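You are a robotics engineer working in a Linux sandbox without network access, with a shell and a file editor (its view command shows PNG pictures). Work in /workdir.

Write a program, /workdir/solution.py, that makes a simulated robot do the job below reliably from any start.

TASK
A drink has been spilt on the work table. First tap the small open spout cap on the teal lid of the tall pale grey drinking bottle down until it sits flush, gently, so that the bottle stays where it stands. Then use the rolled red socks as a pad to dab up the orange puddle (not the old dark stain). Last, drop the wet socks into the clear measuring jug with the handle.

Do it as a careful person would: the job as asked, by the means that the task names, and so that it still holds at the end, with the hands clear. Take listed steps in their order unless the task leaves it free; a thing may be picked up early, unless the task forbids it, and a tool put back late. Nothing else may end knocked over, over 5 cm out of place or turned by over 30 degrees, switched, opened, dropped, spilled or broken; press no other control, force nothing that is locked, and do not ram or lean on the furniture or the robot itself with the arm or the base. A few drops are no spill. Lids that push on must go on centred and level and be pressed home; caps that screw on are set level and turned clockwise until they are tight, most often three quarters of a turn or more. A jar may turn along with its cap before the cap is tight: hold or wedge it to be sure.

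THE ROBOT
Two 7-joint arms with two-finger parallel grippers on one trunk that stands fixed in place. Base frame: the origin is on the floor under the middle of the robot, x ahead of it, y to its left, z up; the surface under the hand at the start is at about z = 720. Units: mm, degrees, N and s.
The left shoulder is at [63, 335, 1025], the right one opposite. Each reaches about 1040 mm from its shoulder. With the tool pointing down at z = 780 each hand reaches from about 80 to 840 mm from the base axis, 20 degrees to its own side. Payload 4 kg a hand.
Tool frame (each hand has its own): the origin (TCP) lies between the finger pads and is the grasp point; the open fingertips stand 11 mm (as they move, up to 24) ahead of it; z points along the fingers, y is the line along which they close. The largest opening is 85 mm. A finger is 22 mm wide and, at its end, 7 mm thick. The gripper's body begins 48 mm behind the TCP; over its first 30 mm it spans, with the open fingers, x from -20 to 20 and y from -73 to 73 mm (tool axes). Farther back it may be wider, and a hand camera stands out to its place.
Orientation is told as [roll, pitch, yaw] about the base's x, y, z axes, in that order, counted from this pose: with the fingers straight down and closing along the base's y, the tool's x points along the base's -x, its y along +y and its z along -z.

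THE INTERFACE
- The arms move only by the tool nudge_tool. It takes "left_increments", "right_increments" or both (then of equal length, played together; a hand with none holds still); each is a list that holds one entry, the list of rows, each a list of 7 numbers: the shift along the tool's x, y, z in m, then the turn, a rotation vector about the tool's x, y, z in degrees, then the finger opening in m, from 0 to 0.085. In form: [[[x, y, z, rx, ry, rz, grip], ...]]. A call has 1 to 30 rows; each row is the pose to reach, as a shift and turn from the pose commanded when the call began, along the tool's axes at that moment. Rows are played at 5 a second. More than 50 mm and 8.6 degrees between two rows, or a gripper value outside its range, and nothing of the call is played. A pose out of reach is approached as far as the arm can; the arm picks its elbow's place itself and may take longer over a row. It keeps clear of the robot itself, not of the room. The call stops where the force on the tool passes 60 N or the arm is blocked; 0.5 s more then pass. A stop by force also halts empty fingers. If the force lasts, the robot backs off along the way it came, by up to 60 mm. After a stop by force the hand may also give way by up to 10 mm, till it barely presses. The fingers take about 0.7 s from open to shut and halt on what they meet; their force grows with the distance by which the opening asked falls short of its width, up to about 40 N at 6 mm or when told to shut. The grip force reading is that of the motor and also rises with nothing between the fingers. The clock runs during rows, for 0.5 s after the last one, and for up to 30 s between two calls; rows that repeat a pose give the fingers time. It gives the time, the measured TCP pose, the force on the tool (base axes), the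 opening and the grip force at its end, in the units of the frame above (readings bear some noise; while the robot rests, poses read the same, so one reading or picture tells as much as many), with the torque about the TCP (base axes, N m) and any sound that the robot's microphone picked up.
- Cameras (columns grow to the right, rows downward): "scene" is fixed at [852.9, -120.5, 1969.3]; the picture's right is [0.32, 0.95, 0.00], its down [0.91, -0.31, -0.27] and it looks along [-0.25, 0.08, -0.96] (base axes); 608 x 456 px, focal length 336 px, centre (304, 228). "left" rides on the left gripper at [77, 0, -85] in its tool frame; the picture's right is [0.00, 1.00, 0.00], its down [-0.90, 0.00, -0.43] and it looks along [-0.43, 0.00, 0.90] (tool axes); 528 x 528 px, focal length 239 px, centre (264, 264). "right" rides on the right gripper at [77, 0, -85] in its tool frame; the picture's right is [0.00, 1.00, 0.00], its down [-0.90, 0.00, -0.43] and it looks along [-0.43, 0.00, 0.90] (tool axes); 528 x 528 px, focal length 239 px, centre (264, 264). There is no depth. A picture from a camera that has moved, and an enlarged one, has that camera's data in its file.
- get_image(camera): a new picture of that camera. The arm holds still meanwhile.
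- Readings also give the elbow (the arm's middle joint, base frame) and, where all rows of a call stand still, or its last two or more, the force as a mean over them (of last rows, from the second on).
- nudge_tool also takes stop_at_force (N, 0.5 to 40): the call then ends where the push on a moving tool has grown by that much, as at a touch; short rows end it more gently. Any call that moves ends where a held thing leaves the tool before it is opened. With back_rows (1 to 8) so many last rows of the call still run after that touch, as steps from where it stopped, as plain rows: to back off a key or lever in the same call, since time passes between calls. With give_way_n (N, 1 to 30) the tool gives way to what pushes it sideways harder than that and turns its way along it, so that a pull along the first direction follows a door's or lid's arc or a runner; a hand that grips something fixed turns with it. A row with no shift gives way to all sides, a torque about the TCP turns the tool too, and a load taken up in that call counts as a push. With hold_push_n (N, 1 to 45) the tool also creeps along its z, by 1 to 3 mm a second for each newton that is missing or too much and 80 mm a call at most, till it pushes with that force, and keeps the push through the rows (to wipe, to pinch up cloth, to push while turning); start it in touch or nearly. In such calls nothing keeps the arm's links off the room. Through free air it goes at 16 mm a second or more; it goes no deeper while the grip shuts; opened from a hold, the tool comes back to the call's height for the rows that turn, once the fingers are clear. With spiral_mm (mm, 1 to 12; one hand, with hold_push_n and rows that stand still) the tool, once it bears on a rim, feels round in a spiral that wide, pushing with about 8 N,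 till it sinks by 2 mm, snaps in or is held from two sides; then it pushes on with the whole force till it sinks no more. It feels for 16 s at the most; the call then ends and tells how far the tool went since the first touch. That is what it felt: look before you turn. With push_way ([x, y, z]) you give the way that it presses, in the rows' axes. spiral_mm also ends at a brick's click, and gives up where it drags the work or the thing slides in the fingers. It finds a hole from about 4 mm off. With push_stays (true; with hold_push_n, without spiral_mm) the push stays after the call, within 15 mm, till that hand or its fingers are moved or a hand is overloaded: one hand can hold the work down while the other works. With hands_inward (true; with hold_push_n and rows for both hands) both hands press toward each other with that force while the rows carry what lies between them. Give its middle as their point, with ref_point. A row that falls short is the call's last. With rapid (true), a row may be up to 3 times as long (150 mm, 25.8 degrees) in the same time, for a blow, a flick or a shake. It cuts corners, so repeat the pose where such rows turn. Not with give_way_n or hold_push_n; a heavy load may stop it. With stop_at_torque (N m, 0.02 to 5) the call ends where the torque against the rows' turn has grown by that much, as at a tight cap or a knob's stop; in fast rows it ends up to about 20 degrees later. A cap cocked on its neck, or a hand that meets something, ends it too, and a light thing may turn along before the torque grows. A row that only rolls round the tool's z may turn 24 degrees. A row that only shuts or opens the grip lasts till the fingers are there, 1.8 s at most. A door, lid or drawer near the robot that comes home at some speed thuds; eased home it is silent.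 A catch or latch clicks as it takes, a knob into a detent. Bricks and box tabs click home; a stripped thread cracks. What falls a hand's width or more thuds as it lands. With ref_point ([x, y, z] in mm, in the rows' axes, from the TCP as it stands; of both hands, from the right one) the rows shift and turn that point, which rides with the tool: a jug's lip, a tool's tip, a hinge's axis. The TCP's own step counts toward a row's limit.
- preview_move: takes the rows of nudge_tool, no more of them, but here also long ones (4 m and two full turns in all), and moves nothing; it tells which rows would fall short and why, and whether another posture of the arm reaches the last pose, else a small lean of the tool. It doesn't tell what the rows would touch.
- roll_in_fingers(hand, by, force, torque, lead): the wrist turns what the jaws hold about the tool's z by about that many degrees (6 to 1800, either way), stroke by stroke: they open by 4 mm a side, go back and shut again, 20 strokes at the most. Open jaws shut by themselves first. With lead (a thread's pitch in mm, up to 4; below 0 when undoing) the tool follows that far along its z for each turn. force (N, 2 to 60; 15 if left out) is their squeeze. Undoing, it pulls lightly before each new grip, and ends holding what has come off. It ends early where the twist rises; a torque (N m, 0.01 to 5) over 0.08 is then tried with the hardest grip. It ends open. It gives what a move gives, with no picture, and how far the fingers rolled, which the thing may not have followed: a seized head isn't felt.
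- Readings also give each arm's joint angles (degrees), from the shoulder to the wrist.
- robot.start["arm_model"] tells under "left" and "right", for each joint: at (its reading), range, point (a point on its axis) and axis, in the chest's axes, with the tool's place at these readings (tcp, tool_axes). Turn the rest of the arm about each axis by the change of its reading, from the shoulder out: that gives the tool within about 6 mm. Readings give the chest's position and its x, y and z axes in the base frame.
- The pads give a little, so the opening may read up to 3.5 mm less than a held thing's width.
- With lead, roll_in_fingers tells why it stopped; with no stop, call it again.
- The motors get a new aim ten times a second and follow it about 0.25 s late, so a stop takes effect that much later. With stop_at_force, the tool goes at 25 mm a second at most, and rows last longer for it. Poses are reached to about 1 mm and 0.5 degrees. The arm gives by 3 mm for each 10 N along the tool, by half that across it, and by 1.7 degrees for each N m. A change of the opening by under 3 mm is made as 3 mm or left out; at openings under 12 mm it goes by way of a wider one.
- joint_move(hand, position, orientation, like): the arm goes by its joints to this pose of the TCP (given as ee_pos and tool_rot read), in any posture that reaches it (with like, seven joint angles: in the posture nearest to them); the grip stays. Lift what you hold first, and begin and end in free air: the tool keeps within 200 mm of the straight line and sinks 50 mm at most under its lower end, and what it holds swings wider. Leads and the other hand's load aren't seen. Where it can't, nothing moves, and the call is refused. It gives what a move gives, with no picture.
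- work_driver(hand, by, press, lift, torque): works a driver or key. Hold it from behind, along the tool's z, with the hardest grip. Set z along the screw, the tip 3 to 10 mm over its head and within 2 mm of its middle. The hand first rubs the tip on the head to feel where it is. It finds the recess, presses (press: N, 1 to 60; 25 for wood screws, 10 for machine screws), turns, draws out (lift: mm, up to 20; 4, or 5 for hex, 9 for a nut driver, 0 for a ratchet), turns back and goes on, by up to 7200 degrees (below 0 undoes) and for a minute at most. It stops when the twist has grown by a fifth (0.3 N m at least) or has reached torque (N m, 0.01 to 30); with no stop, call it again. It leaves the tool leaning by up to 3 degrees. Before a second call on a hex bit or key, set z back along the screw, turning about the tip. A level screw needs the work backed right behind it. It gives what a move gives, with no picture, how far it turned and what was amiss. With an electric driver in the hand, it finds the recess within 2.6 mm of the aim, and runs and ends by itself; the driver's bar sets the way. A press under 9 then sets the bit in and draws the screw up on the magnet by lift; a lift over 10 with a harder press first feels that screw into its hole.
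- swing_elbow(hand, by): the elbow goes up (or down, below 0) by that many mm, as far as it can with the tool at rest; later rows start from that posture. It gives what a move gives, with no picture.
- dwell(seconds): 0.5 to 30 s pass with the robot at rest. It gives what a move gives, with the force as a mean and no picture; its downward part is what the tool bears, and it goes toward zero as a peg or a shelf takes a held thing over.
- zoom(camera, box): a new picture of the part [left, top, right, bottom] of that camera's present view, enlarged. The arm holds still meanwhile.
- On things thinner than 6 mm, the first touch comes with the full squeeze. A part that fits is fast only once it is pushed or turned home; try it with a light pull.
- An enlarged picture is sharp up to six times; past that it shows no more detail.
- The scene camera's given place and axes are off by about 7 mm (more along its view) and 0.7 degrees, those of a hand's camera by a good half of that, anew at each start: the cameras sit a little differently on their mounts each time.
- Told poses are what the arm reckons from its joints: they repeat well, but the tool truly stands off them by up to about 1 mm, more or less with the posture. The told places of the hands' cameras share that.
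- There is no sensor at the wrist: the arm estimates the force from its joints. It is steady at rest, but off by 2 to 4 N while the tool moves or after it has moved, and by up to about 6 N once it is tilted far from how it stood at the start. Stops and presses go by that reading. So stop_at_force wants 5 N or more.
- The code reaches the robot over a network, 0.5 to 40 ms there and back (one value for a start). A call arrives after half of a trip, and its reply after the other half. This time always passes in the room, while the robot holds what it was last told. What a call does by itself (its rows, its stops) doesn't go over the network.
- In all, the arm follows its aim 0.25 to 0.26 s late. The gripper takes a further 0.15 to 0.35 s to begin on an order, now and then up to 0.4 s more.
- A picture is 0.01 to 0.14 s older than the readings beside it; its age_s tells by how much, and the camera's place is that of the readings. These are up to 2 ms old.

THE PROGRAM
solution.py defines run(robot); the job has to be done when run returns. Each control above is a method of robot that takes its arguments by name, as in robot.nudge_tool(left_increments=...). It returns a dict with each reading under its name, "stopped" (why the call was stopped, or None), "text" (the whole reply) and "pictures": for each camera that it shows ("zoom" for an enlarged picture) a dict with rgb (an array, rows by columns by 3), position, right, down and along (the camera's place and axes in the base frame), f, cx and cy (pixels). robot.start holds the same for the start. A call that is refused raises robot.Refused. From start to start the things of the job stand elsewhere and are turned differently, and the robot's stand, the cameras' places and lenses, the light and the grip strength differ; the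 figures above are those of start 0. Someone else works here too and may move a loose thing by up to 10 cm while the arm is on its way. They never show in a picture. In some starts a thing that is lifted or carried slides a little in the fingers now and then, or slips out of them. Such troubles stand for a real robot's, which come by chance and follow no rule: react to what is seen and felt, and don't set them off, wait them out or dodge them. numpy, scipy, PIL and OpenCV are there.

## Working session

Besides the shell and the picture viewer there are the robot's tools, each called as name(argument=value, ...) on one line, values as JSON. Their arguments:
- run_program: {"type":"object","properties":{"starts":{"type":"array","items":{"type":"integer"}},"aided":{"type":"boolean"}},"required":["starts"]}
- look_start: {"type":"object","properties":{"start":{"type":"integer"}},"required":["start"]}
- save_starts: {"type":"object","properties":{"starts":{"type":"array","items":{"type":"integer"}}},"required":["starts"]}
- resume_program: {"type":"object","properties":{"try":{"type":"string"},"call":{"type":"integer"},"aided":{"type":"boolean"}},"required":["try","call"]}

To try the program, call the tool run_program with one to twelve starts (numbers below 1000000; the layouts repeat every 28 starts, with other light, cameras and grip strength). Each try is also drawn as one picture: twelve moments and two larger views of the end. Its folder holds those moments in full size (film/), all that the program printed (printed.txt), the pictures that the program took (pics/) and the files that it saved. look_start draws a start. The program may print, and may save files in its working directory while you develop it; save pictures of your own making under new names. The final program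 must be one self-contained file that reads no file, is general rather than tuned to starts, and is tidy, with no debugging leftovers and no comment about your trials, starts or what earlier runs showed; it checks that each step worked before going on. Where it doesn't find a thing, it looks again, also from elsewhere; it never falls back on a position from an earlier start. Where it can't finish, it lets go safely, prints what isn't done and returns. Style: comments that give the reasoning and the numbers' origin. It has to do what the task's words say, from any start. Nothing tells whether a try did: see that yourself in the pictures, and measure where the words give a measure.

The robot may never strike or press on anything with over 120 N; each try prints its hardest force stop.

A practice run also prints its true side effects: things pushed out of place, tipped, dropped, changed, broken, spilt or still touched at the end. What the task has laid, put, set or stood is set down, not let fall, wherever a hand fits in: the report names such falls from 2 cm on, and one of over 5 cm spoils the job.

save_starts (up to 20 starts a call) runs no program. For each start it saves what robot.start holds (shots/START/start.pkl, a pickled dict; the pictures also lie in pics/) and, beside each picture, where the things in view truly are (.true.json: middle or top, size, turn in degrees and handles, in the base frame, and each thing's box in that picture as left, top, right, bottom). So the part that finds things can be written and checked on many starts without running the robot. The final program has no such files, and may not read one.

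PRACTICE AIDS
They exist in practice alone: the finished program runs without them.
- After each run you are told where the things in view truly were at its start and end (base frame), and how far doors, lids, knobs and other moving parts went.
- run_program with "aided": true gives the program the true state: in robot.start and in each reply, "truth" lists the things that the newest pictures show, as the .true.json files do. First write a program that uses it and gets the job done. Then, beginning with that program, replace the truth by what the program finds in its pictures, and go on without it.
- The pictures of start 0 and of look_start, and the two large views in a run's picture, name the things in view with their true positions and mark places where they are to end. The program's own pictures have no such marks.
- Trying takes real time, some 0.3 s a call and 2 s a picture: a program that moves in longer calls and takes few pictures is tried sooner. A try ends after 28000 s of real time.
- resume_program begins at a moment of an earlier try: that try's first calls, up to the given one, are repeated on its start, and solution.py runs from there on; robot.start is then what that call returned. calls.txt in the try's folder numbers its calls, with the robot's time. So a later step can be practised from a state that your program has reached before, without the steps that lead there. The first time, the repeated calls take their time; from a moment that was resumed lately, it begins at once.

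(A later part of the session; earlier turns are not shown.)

run_program(starts=[1,2,3,4,5,6,7,8,9], aided=true)

```text
start 1: the program ran to its end; ended at 117 s after 84 calls; force stops 0; side effects: olive skirt is still touched; picture: runs/012_start1/film.png
truly, at the start (base frame, mm): spout cap middle [872.0, -190.0, 1012.0], turned to 80.0 degrees (shut 0.0, open 130.0); rolled socks middle [273.0, 135.0, 750.0], turned -44.0 degrees; measuring jug middle [347.0, 291.0, 792.0], turned 173.0 degrees; pocket skirt middle [388.0, -215.0, 726.0], its own corners [[176.0, 10.0, 690.0], [181.0, -243.0, 658.0], [749.0, -402.0, 730.0], [792.0, -183.0, 741.0]], 100% lying open; spotted skirt middle [456.0, -200.0, 727.0], its own corners [[257.0, 39.0, 721.0], [215.0, -227.0, 721.0], [680.0, -458.0, 729.0], [765.0, -247.0, 732.0]], 100% lying open
truly, at the end (base frame, mm): spout cap middle [910.0, -190.0, 991.0], turned to -0.0 degrees (shut 0.0, open 130.0); rolled socks middle [361.0, 289.0, 755.0], turned -32.0 degrees; measuring jug middle [347.0, 291.0, 792.0], turned 173.0 degrees; carry loop middle [876.0, -190.0, 933.0], turned to -0.0 degrees (shut 0.0, open 130.0); bottle lid middle [910.0, -190.0, 952.0], turned 90.0 degrees; small scrubbing brush middle [580.0, 300.0, 737.0], turned -10.0 degrees; marker pen middle [590.0, 400.0, 729.0], turned -20.0 degrees; lint roller middle [485.0, 520.0, 746.0], turned -86.0 degrees; jersey skirt middle [610.0, -321.0, 729.0], its own corners [[417.0, -69.0, 721.0], [589.0, -502.0, 727.0], [732.0, -476.0, 723.0], [828.0, -157.0, 721.0]], 100% lying open; floral skirt middle [570.0, -384.0, 723.0], its own corners [[282.0, -152.0, 721.0], [237.0, -359.0, 721.0], [947.0, -627.0, 721.0],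 [932.0, -294.0, 721.0]], 100% lying open; maroon skirt middle [406.0, -310.0, 724.0], its own corners [[179.0, -134.0, 685.0], [182.0, -286.0, 673.0], [755.0, -565.0, 726.0], [834.0, -351.0, 726.0]], 100% lying open
truly, parts that move: spout cap turns from 0 (shut) to 130 (open) degrees: 80 at the start, -0 to 80 on the way, -0 at the end; carry loop turns from 0 (shut) to 130 (open) degrees: -0 at the start, -0 to -0 on the way, -0 at the end; house key turns from -50 (shut) to 50 (open) degrees: -0 at the start, -0 to -0 on the way, -0 at the end; door key turns from -50 (shut) to 50 (open) degrees: -0 at the start, -0 to -0 on the way, -0 at the end; leather key strap turns from -25 (shut) to 90 (open) degrees: -0.8 at the start, -0.8 to -0.8 on the way, -0.8 at the end; left temple turns from 0 (shut) to 90 (open) degrees: -0 at the start, -0 to -0 on the way, -0 at the end
Done: the cap is shut, the puddle is dabbed up and the socks are in the jug.

start 2: the program ran to its end; ended at 119 s after 85 calls; force stops 0; side effects: none; picture: runs/012_start2/film.png
truly, at the start (base frame, mm): spout cap middle [872.0, -190.0, 1012.0], turned to 80.0 degrees (shut 0.0, open 130.0); rolled socks middle [354.0, 127.0, 750.0], turned 6.0 degrees; measuring jug middle [353.0, 368.0, 792.0], turned 110.0 degrees; pocket skirt middle [388.0, -215.0, 726.0], its own corners [[176.0, 10.0, 690.0], [181.0, -243.0, 658.0], [749.0, -402.0, 730.0], [792.0, -183.0, 741.0]], 100% lying open; spotted skirt middle [456.0, -200.0, 727.0], its own corners [[257.0, 39.0, 721.0], [215.0, -227.0, 721.0], [680.0, -458.0, 729.0], [765.0, -247.0, 732.0]], 100% lying open
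truly, at the end (base frame, mm): spout cap middle [910.0, -190.0, 991.0], turned to -0.0 degrees (shut 0.0, open 130.0); rolled socks middle [357.0, 354.0, 758.0], turned -15.0 degrees; measuring jug middle [352.0, 368.0, 792.0], turned 110.0 degrees; carry loop middle [876.0, -190.0, 933.0], turned to -0.0 degrees (shut 0.0, open 130.0); bottle lid middle [910.0, -190.0, 952.0], turned 90.0 degrees; small scrubbing brush middle [580.0, 300.0, 737.0], turned -10.0 degrees; marker pen middle [590.0, 400.0, 729.0], turned -20.0 degrees; lint roller middle [485.0, 520.0, 746.0], turned -86.0 degrees; jersey skirt middle [610.0, -321.0, 729.0], its own corners [[417.0, -69.0, 721.0], [589.0, -502.0, 727.0], [732.0, -476.0, 723.0], [828.0, -157.0, 721.0]], 100% lying open; floral skirt middle [570.0, -384.0, 723.0], its own corners [[282.0, -152.0, 721.0], [237.0, -359.0, 721.0], [947.0, -627.0, 721.0], [932.0, -294.0, 721.0]], 100% lying open; maroon skirt middle [406.0, -310.0, 724.0], its own corners [[179.0, -134.0, 685.0], [182.0, -286.0, 673.0], [755.0, -565.0, 726.0], [834.0, -351.0, 726.0]], 100% lying open
truly, parts that move: spout cap turns from 0 (shut) to 130 (open) degrees: 80 at the start, -0 to 80 on the way, -0 at the end; carry loop turns from 0 (shut) to 130 (open) degrees: -0 at the start, -0 to -0 on the way, -0 at the end; house key turns from -50 (shut) to 50 (open) degrees: -0 at the start, -0 to -0 on the way, -0 at the end; door key turns from -50 (shut) to 50 (open) degrees: -0 at the start, -0 to -0 on the way, -0 at the end; leather key strap turns from -25 (shut) to 90 (open) degrees: -0.8 at the start, -0.8 to -0.8 on the way, -0.8 at the end; left temple turns from 0 (shut) to 90 (open) degrees: -0 at the start, -0 to -0 on the way, -0 at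 the end
Done: the cap is shut, the puddle is dabbed up and the socks are in the jug.

start 3: the program ran to its end; ended at 30 s after 36 calls; force stops 0; side effects: none; picture: runs/012_start3/film.png
truly, at the start (base frame, mm): spout cap middle [872.0, -190.0, 1012.0], turned to 80.0 degrees (shut 0.0, open 130.0); rolled socks middle [370.0, 217.0, 750.0], turned -31.0 degrees; measuring jug middle [325.0, 512.0, 792.0], turned 106.0 degrees
truly, at the end (base frame, mm): spout cap middle [872.0, -190.0, 1012.0], turned to 80.0 degrees (shut 0.0, open 130.0); rolled socks middle [370.0, 217.0, 750.0], turned -31.0 degrees; measuring jug middle [325.0, 512.0, 792.0], turned 106.0 degrees; maroon skirt middle [406.0, -310.0, 724.0], its own corners [[179.0, -134.0, 685.0], [182.0, -286.0, 673.0], [755.0, -565.0, 726.0], [834.0, -351.0, 726.0]], 100% lying open; small scrubbing brush middle [580.0, 300.0, 737.0], turned -10.0 degrees; pocket skirt middle [388.0, -215.0, 726.0], its own corners [[176.0, 10.0, 690.0], [181.0, -243.0, 658.0], [749.0, -402.0, 730.0], [792.0, -183.0, 741.0]], 100% lying open; spotted skirt middle [456.0, -200.0, 727.0], its own corners [[257.0, 39.0, 721.0], [215.0, -227.0, 721.0], [680.0, -458.0, 729.0], [765.0, -247.0, 732.0]], 100% lying open; marker pen middle [590.0, 400.0, 729.0], turned -20.0 degrees; lint roller middle [485.0, 520.0, 746.0], turned -86.0 degrees
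truly, parts that move: spout cap turns from 0 (shut) to 130 (open) degrees: 80 at the start, 80 to 80 on the way, 80 at the end
Not done: shutting the cap, dabbing up the puddle, dropping the socks in the jug (the bottle was not found).

start 4: the program ran to its end; ended at 118 s after 83 calls; force stops 0; side effects: none; picture: runs/012_start4/film.png
truly, at the start (base frame, mm): spout cap middle [872.0, -140.0, 1012.0], turned to 80.0 degrees (shut 0.0, open 130.0); rolled socks middle [273.0, 147.0, 750.0], turned 61.0 degrees; measuring jug middle [323.0, 395.0, 792.0], turned -2.0 degrees; pocket skirt middle [388.0, -165.0, 726.0], its own corners [[176.0, 60.0, 690.0], [181.0, -193.0, 658.0], [749.0, -352.0, 730.0], [792.0, -133.0, 741.0]], 100% lying open; spotted skirt middle [456.0, -150.0, 727.0], its own corners [[257.0, 89.0, 721.0], [216.0, -177.0, 721.0], [680.0, -408.0, 729.0], [765.0, -197.0, 732.0]], 100% lying open
truly, at the end (base frame, mm): spout cap middle [910.0, -140.0, 991.0], turned to -0.0 degrees (shut 0.0, open 130.0); rolled socks middle [308.0, 396.0, 759.0], turned 145.0 degrees; measuring jug middle [323.0, 395.0, 792.0], turned -2.0 degrees; carry loop middle [876.0, -140.0, 933.0], turned to -0.0 degrees (shut 0.0, open 130.0); small scrubbing brush middle [580.0, 350.0, 737.0], turned -10.0 degrees; bottle lid middle [910.0, -140.0, 952.0], turned 90.0 degrees; floral skirt middle [570.0, -334.0, 723.0], its own corners [[282.0, -102.0, 721.0], [237.0, -309.0, 721.0], [947.0, -577.0, 721.0], [932.0, -244.0, 721.0]], 100% lying open; maroon skirt middle [406.0, -260.0, 724.0], its own corners [[179.0, -84.0, 685.0], [182.0, -236.0, 673.0], [755.0, -515.0, 726.0], [834.0, -301.0, 726.0]], 100% lying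 open; marker pen middle [590.0, 450.0, 729.0], turned -20.0 degrees; jersey skirt middle [610.0, -271.0, 729.0], its own corners [[417.0, -19.0, 721.0], [589.0, -452.0, 727.0], [732.0, -426.0, 723.0], [828.0, -107.0, 721.0]], 100% lying open
truly, parts that move: spout cap turns from 0 (shut) to 130 (open) degrees: 80 at the start, -0 to 80 on the way, -0 at the end; carry loop turns from 0 (shut) to 130 (open) degrees: -0 at the start, -0 to -0 on the way, -0 at the end; house key turns from -50 (shut) to 50 (open) degrees: -0 at the start, -0 to -0 on the way, -0 at the end; door key turns from -50 (shut) to 50 (open) degrees: -0 at the start, -0 to -0 on the way, -0 at the end; leather key strap turns from -25 (shut) to 90 (open) degrees: -0.8 at the start, -0.8 to -0.8 on the way, -0.8 at the end; left temple turns from 0 (shut) to 90 (open) degrees: -0 at the start, -0 to -0 on the way, -0 at the end
Done: the cap is shut, the puddle is dabbed up and the socks are in the jug.

start 5: the program ran to its end; ended at 30 s after 36 calls; force stops 0; side effects: none; picture: runs/012_start5/film.png
truly, at the start (base frame, mm): spout cap middle [872.0, -140.0, 1012.0], turned to 80.0 degrees (shut 0.0, open 130.0); rolled socks middle [307.0, 162.0, 750.0], turned -63.0 degrees; measuring jug middle [269.0, 361.0, 792.0], turned -105.0 degrees
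truly, at the end (base frame, mm): spout cap middle [872.0, -140.0, 1012.0], turned to 80.0 degrees (shut 0.0, open 130.0); rolled socks middle [307.0, 162.0, 750.0], turned -63.0 degrees; measuring jug middle [269.0, 361.0, 792.0], turned -105.0 degrees; maroon skirt middle [406.0, -260.0, 724.0], its own corners [[179.0, -84.0, 685.0], [182.0, -236.0, 673.0], [755.0, -515.0, 726.0], [834.0, -301.0, 726.0]], 100% lying open; small scrubbing brush middle [580.0, 350.0, 737.0], turned -10.0 degrees; pocket skirt middle [388.0, -165.0, 726.0], its own corners [[176.0, 60.0, 690.0], [181.0, -193.0, 658.0], [749.0, -352.0, 730.0], [792.0, -133.0, 741.0]], 100% lying open; spotted skirt middle [456.0, -150.0, 727.0], its own corners [[257.0, 89.0, 721.0], [216.0, -177.0, 721.0], [680.0, -408.0, 729.0], [765.0, -197.0, 732.0]], 100% lying open; marker pen middle [590.0, 450.0, 729.0], turned -20.0 degrees
truly, parts that move: spout cap turns from 0 (shut) to 130 (open) degrees: 80 at the start, 80 to 80 on the way, 80 at the end
Not done: shutting the cap, dabbing up the puddle, dropping the socks in the jug (the bottle was not found).

start 6: the program ran to its end; ended at 124 s after 85 calls; force stops 0; side effects: none; picture: runs/012_start6/film.png
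truly, at the start (base frame, mm): spout cap middle [872.0, -190.0, 1012.0], turned to 80.0 degrees (shut 0.0, open 130.0); rolled socks middle [319.0, 88.0, 750.0], turned 166.0 degrees; measuring jug middle [280.0, 486.0, 792.0], turned -73.0 degrees; pocket skirt middle [388.0, -215.0, 726.0], its own corners [[176.0, 10.0, 690.0], [181.0, -243.0, 658.0], [749.0, -402.0, 730.0], [792.0, -183.0, 741.0]], 100% lying open
truly, at the end (base frame, mm): spout cap middle [910.0, -190.0, 991.0], turned to -0.0 degrees (shut 0.0, open 130.0); rolled socks middle [276.0, 500.0, 759.0], turned 146.0 degrees; measuring jug middle [280.0, 486.0, 792.0], turned -73.0 degrees; carry loop middle [876.0, -190.0, 933.0], turned to -0.0 degrees (shut 0.0, open 130.0); bottle lid middle [910.0, -190.0, 952.0], turned 90.0 degrees; small scrubbing brush middle [580.0, 300.0, 737.0], turned -10.0 degrees; marker pen middle [590.0, 400.0, 729.0], turned -20.0 degrees; lint roller middle [485.0, 520.0, 746.0], turned -86.0 degrees; jersey skirt middle [610.0, -321.0, 729.0], its own corners [[417.0, -69.0, 721.0], [589.0, -502.0, 727.0], [732.0, -476.0, 723.0], [828.0, -157.0, 721.0]], 100% lying open; floral skirt middle [570.0, -384.0, 723.0], its own corners [[282.0, -152.0, 721.0], [237.0, -359.0, 721.0], [947.0, -627.0, 721.0], [932.0, -294.0, 721.0]], 100% lying open; maroon skirt middle [406.0, -310.0, 724.0], its own corners [[179.0, -134.0, 685.0], [182.0, -286.0, 673.0], [755.0, -565.0, 726.0], [834.0, -351.0, 726.0]], 100% lying open
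truly, parts that move: spout cap turns from 0 (shut) to 130 (open) degrees: 80 at the start, -0 to 80 on the way, -0 at the end; carry loop turns from 0 (shut) to 130 (open) degrees: -0 at the start, -0 to -0 on the way, -0 at the end; house key turns from -50 (shut) to 50 (open) degrees: -0 at the start, -0 to -0 on the way, -0 at the end; door key turns from -50 (shut) to 50 (open) degrees: -0 at the start, -0 to -0 on the way, -0 at the end; leather key strap turns from -25 (shut) to 90 (open) degrees: -0.8 at the start, -0.8 to -0.8 on the way, -0.8 at the end; left temple turns from 0 (shut) to 90 (open) degrees: -0 at the start, -0 to -0 on the way, -0 at the end
Done: the cap is shut, the puddle is dabbed up and the socks are in the jug.

start 7: the program ran to its end; ended at 121 s after 83 calls; force stops 0; side effects: none; picture: runs/012_start7/film.png
truly, at the start (base frame, mm): spout cap middle [922.0, -190.0, 1012.0], turned to 80.0 degrees (shut 0.0, open 130.0); rolled socks middle [323.0, 123.0, 750.0], turned 30.0 degrees; measuring jug middle [357.0, 324.0, 792.0], turned 144.0 degrees
truly, at the end (base frame, mm): spout cap middle [960.0, -190.0, 991.0], turned to -0.0 degrees (shut 0.0, open 130.0); rolled socks middle [369.0, 316.0, 756.0], turned -25.0 degrees; measuring jug middle [357.0, 324.0, 792.0], turned 144.0 degrees; small scrubbing brush middle [630.0, 300.0, 737.0], turned -10.0 degrees; carry loop middle [926.0, -190.0, 933.0], turned to -0.0 degrees (shut 0.0, open 130.0); lint roller middle [535.0, 520.0, 746.0], turned -86.0 degrees; maroon skirt middle [456.0, -310.0, 724.0], its own corners [[229.0, -134.0, 685.0], [232.0, -286.0, 673.0], [805.0, -565.0, 726.0], [884.0, -351.0, 726.0]], 100% lying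 open; bottle lid middle [960.0, -190.0, 952.0], turned 90.0 degrees; jersey skirt middle [660.0, -321.0, 729.0], its own corners [[467.0, -69.0, 721.0], [639.0, -502.0, 727.0], [782.0, -476.0, 723.0], [878.0, -157.0, 721.0]], 100% lying open; marker pen middle [640.0, 400.0, 729.0], turned -20.0 degrees; floral skirt middle [620.0, -384.0, 723.0], its own corners [[332.0, -152.0, 721.0], [287.0, -359.0, 721.0], [997.0, -627.0, 721.0], [982.0, -294.0, 721.0]], 100% lying open
truly, parts that move: spout cap turns from 0 (shut) to 130 (open) degrees: 80 at the start, -0 to 80 on the way, -0 at the end; carry loop turns from 0 (shut) to 130 (open) degrees: -0 at the start, -0 to -0 on the way, -0 at the end; house key turns from -50 (shut) to 50 (open) degrees: -0 at the start, -0 to -0 on the way, -0 at the end; door key turns from -50 (shut) to 50 (open) degrees: -0 at the start, -0 to -0 on the way, -0 at the end; leather key strap turns from -25 (shut) to 90 (open) degrees: -0.8 at the start, -0.8 to -0.8 on the way, -0.8 at the end; left temple turns from 0 (shut) to 90 (open) degrees: -0 at the start, -0 to -0 on the way, -0 at the end
Done: the cap is shut, the puddle is dabbed up and the socks are in the jug.

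start 8: the program ran to its end; ended at 118 s after 84 calls; force stops 0; side effects: none; picture: runs/012_start8/film.png
truly, at the start (base frame, mm): spout cap middle [922.0, -190.0, 1012.0], turned to 80.0 degrees (shut 0.0, open 130.0); rolled socks middle [349.0, 182.0, 750.0], turned 150.0 degrees; measuring jug middle [344.0, 334.0, 792.0], turned -163.0 degrees
truly, at the end (base frame, mm): spout cap middle [960.0, -190.0, 991.0], turned to -0.0 degrees (shut 0.0, open 130.0); rolled socks middle [359.0, 338.0, 759.0], turned 158.0 degrees; measuring jug middle [344.0, 334.0, 792.0], turned -163.0 degrees; carry loop middle [926.0, -190.0, 933.0], turned to -0.0 degrees (shut 0.0, open 130.0); small scrubbing brush middle [630.0, 300.0, 737.0], turned -10.0 degrees; lint roller middle [535.0, 520.0, 746.0], turned -86.0 degrees; maroon skirt middle [456.0, -310.0, 724.0], its own corners [[229.0, -134.0, 685.0], [232.0, -286.0, 673.0], [805.0, -565.0, 726.0], [884.0, -351.0, 726.0]], 100% lying open; bottle lid middle [960.0, -190.0, 952.0], turned 90.0 degrees; jersey skirt middle [660.0, -321.0, 729.0], its own corners [[467.0, -69.0, 721.0], [639.0, -502.0, 727.0], [782.0, -476.0, 723.0], [878.0, -157.0, 721.0]], 100% lying open; marker pen middle [640.0, 400.0, 729.0], turned -20.0 degrees; floral skirt middle [620.0, -384.0, 723.0], its own corners [[332.0, -152.0, 721.0], [287.0, -359.0, 721.0], [997.0, -627.0, 721.0], [982.0, -294.0, 721.0]], 100% lying open
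truly, parts that move: spout cap turns from 0 (shut) to 130 (open) degrees: 80 at the start, -0 to 80 on the way, -0 at the end; carry loop turns from 0 (shut) to 130 (open) degrees: -0 at the start, -0 to -0 on the way, -0 at the end; house key turns from -50 (shut) to 50 (open) degrees: -0 at the start, -0 to -0 on the way, -0 at the end; door key turns from -50 (shut) to 50 (open) degrees: -0 at the start, -0 to -0 on the way, -0 at the end; leather key strap turns from -25 (shut) to 90 (open) degrees: -0.8 at the start, -0.8 to -0.8 on the way, -0.8 at the end; left temple turns from 0 (shut) to 90 (open) degrees: -0 at the start, -0 to -0 on the way, -0 at the end
Done: the cap is shut, the puddle is dabbed up and the socks are in the jug.

start 9: the program ran to its end; ended at 123 s after 85 calls; force stops 0; side effects: none; picture: runs/012_start9/film.png
truly, at the start (base frame, mm): spout cap middle [872.0, -140.0, 1012.0], turned to 80.0 degrees (shut 0.0, open 130.0); rolled socks middle [451.0, 314.0, 750.0], turned 11.0 degrees; measuring jug middle [302.0, 507.0, 792.0], turned 100.0 degrees; pocket skirt middle [388.0, -165.0, 726.0], its own corners [[176.0, 60.0, 690.0], [181.0, -193.0, 658.0], [749.0, -352.0, 730.0], [792.0, -133.0, 741.0]], 100% lying open; spotted skirt middle [456.0, -150.0, 727.0], its own corners [[257.0, 89.0, 721.0], [216.0, -177.0, 721.0], [680.0, -408.0, 729.0], [765.0, -197.0, 732.0]], 100% lying open
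truly, at the end (base frame, mm): spout cap middle [911.0, -140.0, 991.0], turned to -0.0 degrees (shut 0.0, open 130.0); rolled socks middle [304.0, 493.0, 757.0], turned -26.0 degrees; measuring jug middle [302.0, 507.0, 792.0], turned 100.0 degrees; carry loop middle [876.0, -140.0, 933.0], turned to -0.0 degrees (shut 0.0, open 130.0); small scrubbing brush middle [580.0, 350.0, 737.0], turned -10.0 degrees; bottle lid middle [910.0, -140.0, 952.0], turned 90.0 degrees; floral skirt middle [570.0, -334.0, 723.0], its own corners [[282.0, -102.0, 721.0], [237.0, -309.0, 721.0], [947.0, -577.0, 721.0], [932.0, -244.0, 721.0]], 100% lying open; marker pen middle [590.0, 450.0, 729.0], turned -20.0 degrees; maroon skirt middle [406.0, -260.0, 724.0], its own corners [[179.0, -84.0, 685.0], [182.0, -236.0, 673.0], [755.0, -515.0, 726.0], [834.0, -301.0, 726.0]], 100% lying open; jersey skirt middle [610.0, -271.0, 729.0], its own corners [[417.0, -19.0, 721.0], [589.0, -452.0, 727.0], [732.0, -426.0, 723.0], [828.0, -107.0, 721.0]], 100% lying open
truly, parts that move: spout cap turns from 0 (shut) to 130 (open) degrees: 80 at the start, -0 to 80 on the way, -0 at the end; carry loop turns from 0 (shut) to 130 (open) degrees: -0 at the start, -0 to -0 on the way, -0 at the end; house key turns from -50 (shut) to 50 (open) degrees: -0 at the start, -0 to -0 on the way, -0 at the end; door key turns from -50 (shut) to 50 (open) degrees: -0 at the start, -0 to -0 on the way, -0 at the end; leather key strap turns from -25 (shut) to 90 (open) degrees: -0.8 at the start, -0.8 to -0.8 on the way, -0.8 at the end; left temple turns from 0 (shut) to 90 (open) degrees: -0 at the start, -0 to -0 on the way, -0 at the end
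Done: the cap is shut, the puddle is dabbed up and the socks are in the jug.
```

```bash
cd /workdir && ls runs/012_start3; cut -c1-260 runs/012_start3/log.txt; echo; cut -c1-260 runs/012_start5/log.txt | head -14; echo; grep -v '^[0-9]* zoom' runs/012_start1/log.txt | cut -c1-230 | head -30
```

```text
calls.txt
film
film.png
log.txt
pics
printed.txt
solution.py
1 l 5.7 26 [520.2, 319.6, 1150.6] [-0.1, -0.2, 179.9] F [1.5, -1.1, 1.7] w 85.1 q [3, 20, 3, 61, -1, 97, 0]  
2 get_image scene
   T spout cap [872.0, -190.0, 1012.0] 80.0
   T rolled socks [370.0, 217.0, 750.0] -31.0 0
   T measuring jug [328.0, 501.0] 106.0 0
3 r 8.8 30 [418.1, -423.2, 1136.7] [-0.1, 16.5, -46.4] F [1.1, 0.3, 0.1] w 0.0 q [22, 32, 81, 71, -31, 117, -175]  right hand out of reach, approached as far as the arm can: row 10 (row 10: joint 6, 7 at its end (1 is at the 
4 r 10.0 3 [377.4, -418.2, 1104.2] [10.4, 22.7, -54.7] F [0.5, -0.3, 1.0] w 0.0 q [20, 27, 84, 88, -35, 112, -175]  
5 r 10.9 24 [389.3, -402.8, 1102.4] [9.7, 24.0, -59.9] F [1.0, 0.2, 2.4] w 0.0 q [23, 33, 92, 88, -40, 117, -175]  right hand out of reach, approached as far as the arm can: row 2 (row 2: joint 6, 7 at its end (1 is at the sh
6 r 11.6 23 [390.1, -402.5, 1102.6] [9.8, 24.0, -59.8] F [0.7, 0.1, 1.8] w 0.0 q [23, 33, 92, 88, -40, 117, -175]  right hand out of reach, approached as far as the arm can: row 1 (row 1: joint 6, 7 at its end (1 is at the sh
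7 get_image right
8 r 12.3 23 [390.4, -402.4, 1100.8] [10.1, 24.0, -60.0] F [0.8, 1.7, 0.9] w 0.0 q [23, 33, 92, 89, -41, 117, -175]  right hand out of reach, approached as far as the arm can: row 1 (row 1: joint 6, 7 at its end (1 is at the sh
9 r 13.0 23 [389.8, -401.4, 1101.0] [10.1, 24.0, -60.0] F [1.4, 1.5, 1.5] w 0.0 q [23, 33, 92, 89, -41, 117, -175]  right hand out of reach, approached as far as the arm can: row 1 (row 1: joint 6, 7 at its end (1 is at the sh
10 r 13.8 23 [390.5, -400.8, 1099.7] [10.1, 24.1, -60.6] F [1.4, 0.9, 1.7] w 0.0 q [23, 34, 93, 89, -41, 117, -175]  right hand out of reach, approached as far as the arm can: row 1 (row 1: joint 6, 7 at its end (1 is at the sh
11 get_image right
12 r 14.5 26 [389.8, -401.6, 1101.3] [10.1, 24.0, -60.5] F [0.6, 0.3, 1.8] w 0.0 q [23, 34, 93, 89, -41, 117, -175]  right hand out of reach, approached as far as the arm can: row 1 (row 1: joint 6, 7 at its end (1 is at the sh
13 r 15.2 24 [389.8, -401.6, 1101.3] [10.1, 24.0, -60.5] F [0.8, 0.5, 2.0] w 0.0 q [23, 34, 93, 89, -41, 117, -175]  right hand out of reach, approached as far as the arm can: row 1 (row 1: joint 6, 7 at its end (1 is at the sh
14 r 15.9 24 [390.1, -400.9, 1100.3] [10.6, 24.1, -60.8] F [0.2, 0.3, 0.9] w 0.0 q [23, 34, 94, 90, -41, 117, -175]  right hand out of reach, approached as far as the arm can: row 1 (row 1: joint 6, 7 at its end (1 is at the sh
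15 r 16.6 24 [389.2, -401.5, 1100.5] [10.6, 24.1, -61.3] F [1.1, 0.0, 0.7] w 0.0 q [23, 34, 94, 90, -41, 117, -175]  right hand out of reach, approached as far as the arm can: row 1 (row 1: joint 6, 7 at its end (1 is at the sh
16 r 17.4 24 [389.0, -401.5, 1099.4] [10.6, 24.1, -61.8] F [1.1, -0.5, 1.5] w 0.0 q [23, 34, 94, 90, -42, 117, -175]  right hand out of reach, approached as far as the arm can: row 1 (row 1: joint 6, 7 at its end (1 is at the sh
17 r 18.1 24 [388.3, -402.3, 1099.6] [10.6, 24.1, -62.3] F [0.8, 0.3, 1.3] w 0.0 q [23, 34, 94, 90, -42, 117, -176]  right hand out of reach, approached as far as the arm can: row 1 (row 1: joint 6, 7 at its end (1 is at the sh
18 get_image right
19 r 18.8 26 [387.0, -401.7, 1100.4] [10.7, 24.1, -62.3] F [0.7, 0.3, 0.7] w 0.0 q [24, 33, 95, 90, -41, 117, -176]  right hand out of reach, approached as far as the arm can: row 1 (row 1: joint 6, 7 at its end (1 is at the sh
20 r 19.6 24 [387.0, -401.7, 1100.3] [10.6, 24.1, -62.3] F [0.4, 0.6, 0.9] w 0.0 q [23, 34, 95, 90, -42, 117, -175]  right hand out of reach, approached as far as the arm can: row 1 (row 1: joint 6, 7 at its end (1 is at the sh
21 r 20.3 24 [387.4, -402.1, 1099.4] [11.2, 24.2, -62.6] F [0.5, 1.3, 0.3] w 0.0 q [23, 34, 95, 91, -42, 117, -175]  right hand out of reach, approached as far as the arm can: row 1 (row 1: joint 6, 7 at its end (1 is at the sh
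22 r 21.0 28 [387.4, -402.0, 1099.5] [11.2, 24.2, -63.1] F [0.3, 2.2, -0.2] w 0.0 q [23, 34, 95, 91, -42, 117, -175]  right hand out of reach, approached as far as the arm can: row 1 (row 1: joint 6, 7 at its end (1 is at the sh
23 r 21.7 27 [386.8, -402.6, 1098.5] [11.2, 24.1, -63.6] F [0.1, 1.4, -1.0] w 0.0 q [23, 34, 96, 91, -42, 117, -175]  right hand out of reach, approached as far as the arm can: row 1 (row 1: joint 6, 7 at its end (1 is at the sh
24 r 22.4 27 [385.6, -403.2, 1097.5] [11.2, 24.2, -64.1] F [-0.2, 0.3, 0.1] w 0.0 q [23, 34, 97, 92, -42, 117, -175]  right hand out of reach, approached as far as the arm can: row 1 (row 1: joint 6, 7 at its end (1 is at the sh
25 get_image right
26 r 23.2 26 [385.5, -403.3, 1099.8] [11.2, 24.1, -64.1] F [0.4, 0.3, -0.7] w 0.0 q [23, 34, 97, 92, -42, 117, -175]  right hand out of reach, approached as far as the arm can: row 1 (row 1: joint 6, 7 at its end (1 is at the sh
27 r 23.9 24 [385.5, -403.3, 1099.8] [11.2, 24.2, -64.1] F [0.6, 0.3, -0.9] w 0.0 q [23, 34, 97, 92, -42, 117, -175]  right hand out of reach, approached as far as the arm can: row 1 (row 1: joint 6, 7 at its end (1 is at the sh
28 r 24.6 24 [385.4, -403.3, 1098.6] [11.7, 24.2, -64.4] F [0.5, 0.0, -0.5] w 0.0 q [23, 34, 97, 92, -43, 117, -175]  right hand out of reach, approached as far as the arm can: row 1 (row 1: joint 6, 7 at its end (1 is at the sh
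29 r 25.3 20 [384.5, -403.2, 1098.7] [11.8, 24.2, -64.3] F [-0.1, 0.2, -0.9] w 0.0 q [24, 34, 97, 92, -43, 117, -175]  right hand out of reach, approached as far as the arm can: row 1 (row 1: joint 6, 7 at its end (1 is at the sh
30 r 26.0 20 [383.8, -403.8, 1097.6] [11.8, 24.2, -64.8] F [-0.6, 0.2, 0.8] w 0.0 q [24, 34, 97, 93, -43, 117, -175]  right hand out of reach, approached as far as the arm can: row 1 (row 1: joint 6, 7 at its end (1 is at the sh
31 r 26.7 20 [383.1, -404.4, 1097.4] [11.8, 24.2, -65.4] F [0.9, 0.7, 1.9] w 0.0 q [24, 34, 97, 93, -43, 117, -175]  right hand out of reach, approached as far as the arm can: row 1 (row 1: joint 6, 7 at its end (1 is at the sh
32 get_image right
33 r 27.5 26 [382.1, -404.9, 1099.1] [11.8, 24.2, -65.4] F [1.1, 1.0, 0.3] w 0.0 q [24, 34, 97, 93, -42, 117, -175]  right hand out of reach, approached as far as the arm can: row 1 (row 1: joint 6, 7 at its end (1 is at the sh
34 r 28.2 24 [382.9, -404.1, 1098.3] [11.8, 24.2, -65.4] F [0.0, 2.1, 0.2] w 0.0 q [24, 34, 98, 93, -43, 117, -175]  right hand out of reach, approached as far as the arm can: row 1 (row 1: joint 6, 7 at its end (1 is at the sh
35 r 28.9 24 [382.8, -404.2, 1098.3] [12.3, 24.3, -65.6] F [-0.3, 1.6, 0.3] w 0.0 q [23, 34, 98, 93, -43, 117, -175]  right hand out of reach, approached as far as the arm can: row 1 (row 1: joint 6, 7 at its end (1 is at the sh
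36 l 29.6 1 [520.2, 319.8, 1149.7] [0.0, -0.2, 180.0] F [1.7, -1.1, 1.3] w 85.1 q [3, 20, 3, 61, -1, 97, 0]  

1 l 5.8 26 [519.6, 319.8, 1150.0] [0.0, 0.0, -179.8] F [-1.4, -1.3, 0.7] w 85.2 q [5, 20, 7, 62, -2, 97, 1]  
2 get_image scene
   T spout cap [872.0, -140.0, 1012.0] 80.0
   T rolled socks [307.0, 162.0, 750.0] -63.0 0
   T measuring jug [272.0, 372.0] -105.0 0
3 r 8.8 30 [417.4, -413.4, 1136.6] [0.0, 16.4, -45.8] F [0.2, -0.6, -0.4] w 0.0 q [24, 32, 83, 72, -31, 117, -175]  right hand out of reach, approached as far as the arm can: row 10 (row 10: joint 6, 7 at its end (1 is at the 
4 r 9.9 3 [375.0, -407.4, 1102.7] [10.1, 22.5, -53.8] F [1.0, -2.3, 0.8] w 0.0 q [24, 27, 86, 89, -34, 112, -175]  
5 r 10.9 23 [387.5, -391.7, 1101.5] [9.9, 24.1, -58.9] F [-0.6, -1.8, 1.3] w 0.0 q [25, 33, 94, 89, -40, 117, -175]  right hand out of reach, approached as far as the arm can: row 2 (row 2: joint 6, 7 at its end (1 is at the sh
6 r 11.6 22 [387.5, -391.7, 1101.4] [10.0, 24.1, -58.9] F [-0.6, -1.8, 1.3] w 0.0 q [25, 33, 93, 89, -40, 117, -175]  right hand out of reach, approached as far as the arm can: row 1 (row 1: joint 6, 7 at its end (1 is at the sh
7 get_image right
8 r 12.4 22 [387.6, -390.5, 1100.7] [10.0, 24.1, -59.4] F [-1.5, -1.9, 0.7] w 0.0 q [26, 33, 94, 90, -41, 117, -175]  right hand out of reach, approached as far as the arm can: row 1 (row 1: joint 6, 7 at its end (1 is at the sh
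9 r 13.1 22 [388.4, -389.6, 1099.5] [10.0, 24.1, -59.4] F [-1.8, -1.4, 0.6] w 0.0 q [26, 34, 94, 90, -41, 117, -175]  right hand out of reach, approached as far as the arm can: row 1 (row 1: joint 6, 7 at its end (1 is at the sh
10 r 13.9 22 [388.2, -388.4, 1099.7] [10.0, 24.2, -59.9] F [-2.0, -1.1, 0.5] w 0.0 q [26, 34, 95, 90, -41, 117, -175]  right hand out of reach, approached as far as the arm can: row 1 (row 1: joint 6, 7 at its end (1 is at the sh
11 get_image right

1 l 5.7 26 [519.9, 320.1, 1150.3] [0.0, -0.2, 179.9] F [0.2, 0.3, -2.6] w 85.1 q [10, 20, 15, 62, -5, 98, 3]  
2 get_image scene
   T spout cap [872.0, -190.0, 1012.0] 80.0
   T rolled socks [273.0, 135.0, 750.0] -44.0 0
   T measuring jug [358.0, 290.0] 173.0 0
3 r 12.4 30 [624.2, -99.6, 1096.3] [-0.5, 54.4, -154.6] F [-1.0, -0.8, 1.4] w 0.0 q [7, 12, -13, 108, -20, 5, 25]  
4 r 14.2 3 [645.9, -87.8, 1090.8] [-0.5, 59.9, -170.2] F [-1.7, -2.1, 0.4] w 0.0 q [67, 20, 48, 110, -27, -2, 8]  
5 get_image right
   T water bottle [910.0, -190.0, 826.0] 90.0 0
7 r 15.9 4 [670.9, -225.7, 1100.7] [-0.4, 60.0, -170.1] F [-1.8, -2.0, 0.2] w 0.0 q [7, 12, -2, 111, 8, -4, -8]  
8 get_image right
# bottle [917.3, -187.6, 2.2, 81.0, 0.0, 0.4, -0.1] 0.94 0.81
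10 r 17.9 3 [759.0, -193.8, 1065.2] [0.1, 60.1, -177.6] F [-1.2, -0.9, 0.7] w 0.0 q [35, 28, 27, 98, -7, -3, -8]  
11 get_image right
# bottle [919.1, -189.0, 1.6, 82.0, 0.0, 0.0, -1.8] 0.94 0.78
13 r 19.3 3 [808.8, -191.6, 1035.4] [0.1, 60.2, -177.6] F [-1.8, -0.4, 1.7] w 0.0 q [28, 35, 22, 90, -6, -3, -8]  
14 r 25.0 26 [904.4, -187.8, 1032.2] [0.1, 60.1, -177.6] F [-2.8, -2.9, 1.1] w 0.0 q [21, 46, 18, 68, -6, 6, -8] {'stop_at_force': 7} 
15 r 27.2 8 [904.3, -188.2, 1024.7] [0.0, 60.7, -177.7] F [-2.3, -2.1, 6.6] w 0.0 q [21, 47, 18, 69, -6, 4, -8] {'stop_at_force': 8.0} heard: click
16 r 28.5 4 [903.7, -187.8, 1065.5] [0.1, 60.1, -177.6] F [-1.8, -1.6, -0.5] w 0.0 q [20, 44, 16, 65, 0, 11, -12]  
17 r 30.4 7 [666.5, -88.8, 1089.8] [-0.4, 60.0, -170.5] F [-2.7, -0.3, 0.1] w 0.0 q [63, 22, 46, 107, -1, -1, -16]  
18 get_image right
   T spout cap [910.0, -190.0, 991.0] -0.0
20 r 32.7 4 [690.6, -226.2, 1098.9] [-0.3, 59.9, -170.4] F [-2.9, -1.9, 0.7] w 0.0 q [12, 15, 4, 108, 28, -4, -28]  
21 get_image right
# bottle [917.8, -188.3, 2.5, 3.1, 0.0, 0.1, -3.3] 0.93 0.73
23 r 36.4 6 [599.8, -334.8, 1160.5] [0.4, 59.8, -179.8] F [-1.5, -0.7, 1.8] w 0.0 q [-30, -1, -28, 115, -17, 6, 17]  
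24 l 37.2 1 [520.1, 320.1, 1150.3] [-0.1, -0.2, 179.9] F [-0.2, -0.8, -1.2] w 85.1 q [10, 20, 15, 62, -5, 98, 3]  
25 get_image left
26 get_image scene
# puddles [[[[499.0, 103.4], 2459.41, 73.56, 51.05]], [[[499.5, 105.7], 3407.43, 74.73, 60.92]], [[[489.9, 101.2], 3250.69, 75.97, 57.86]]]
```

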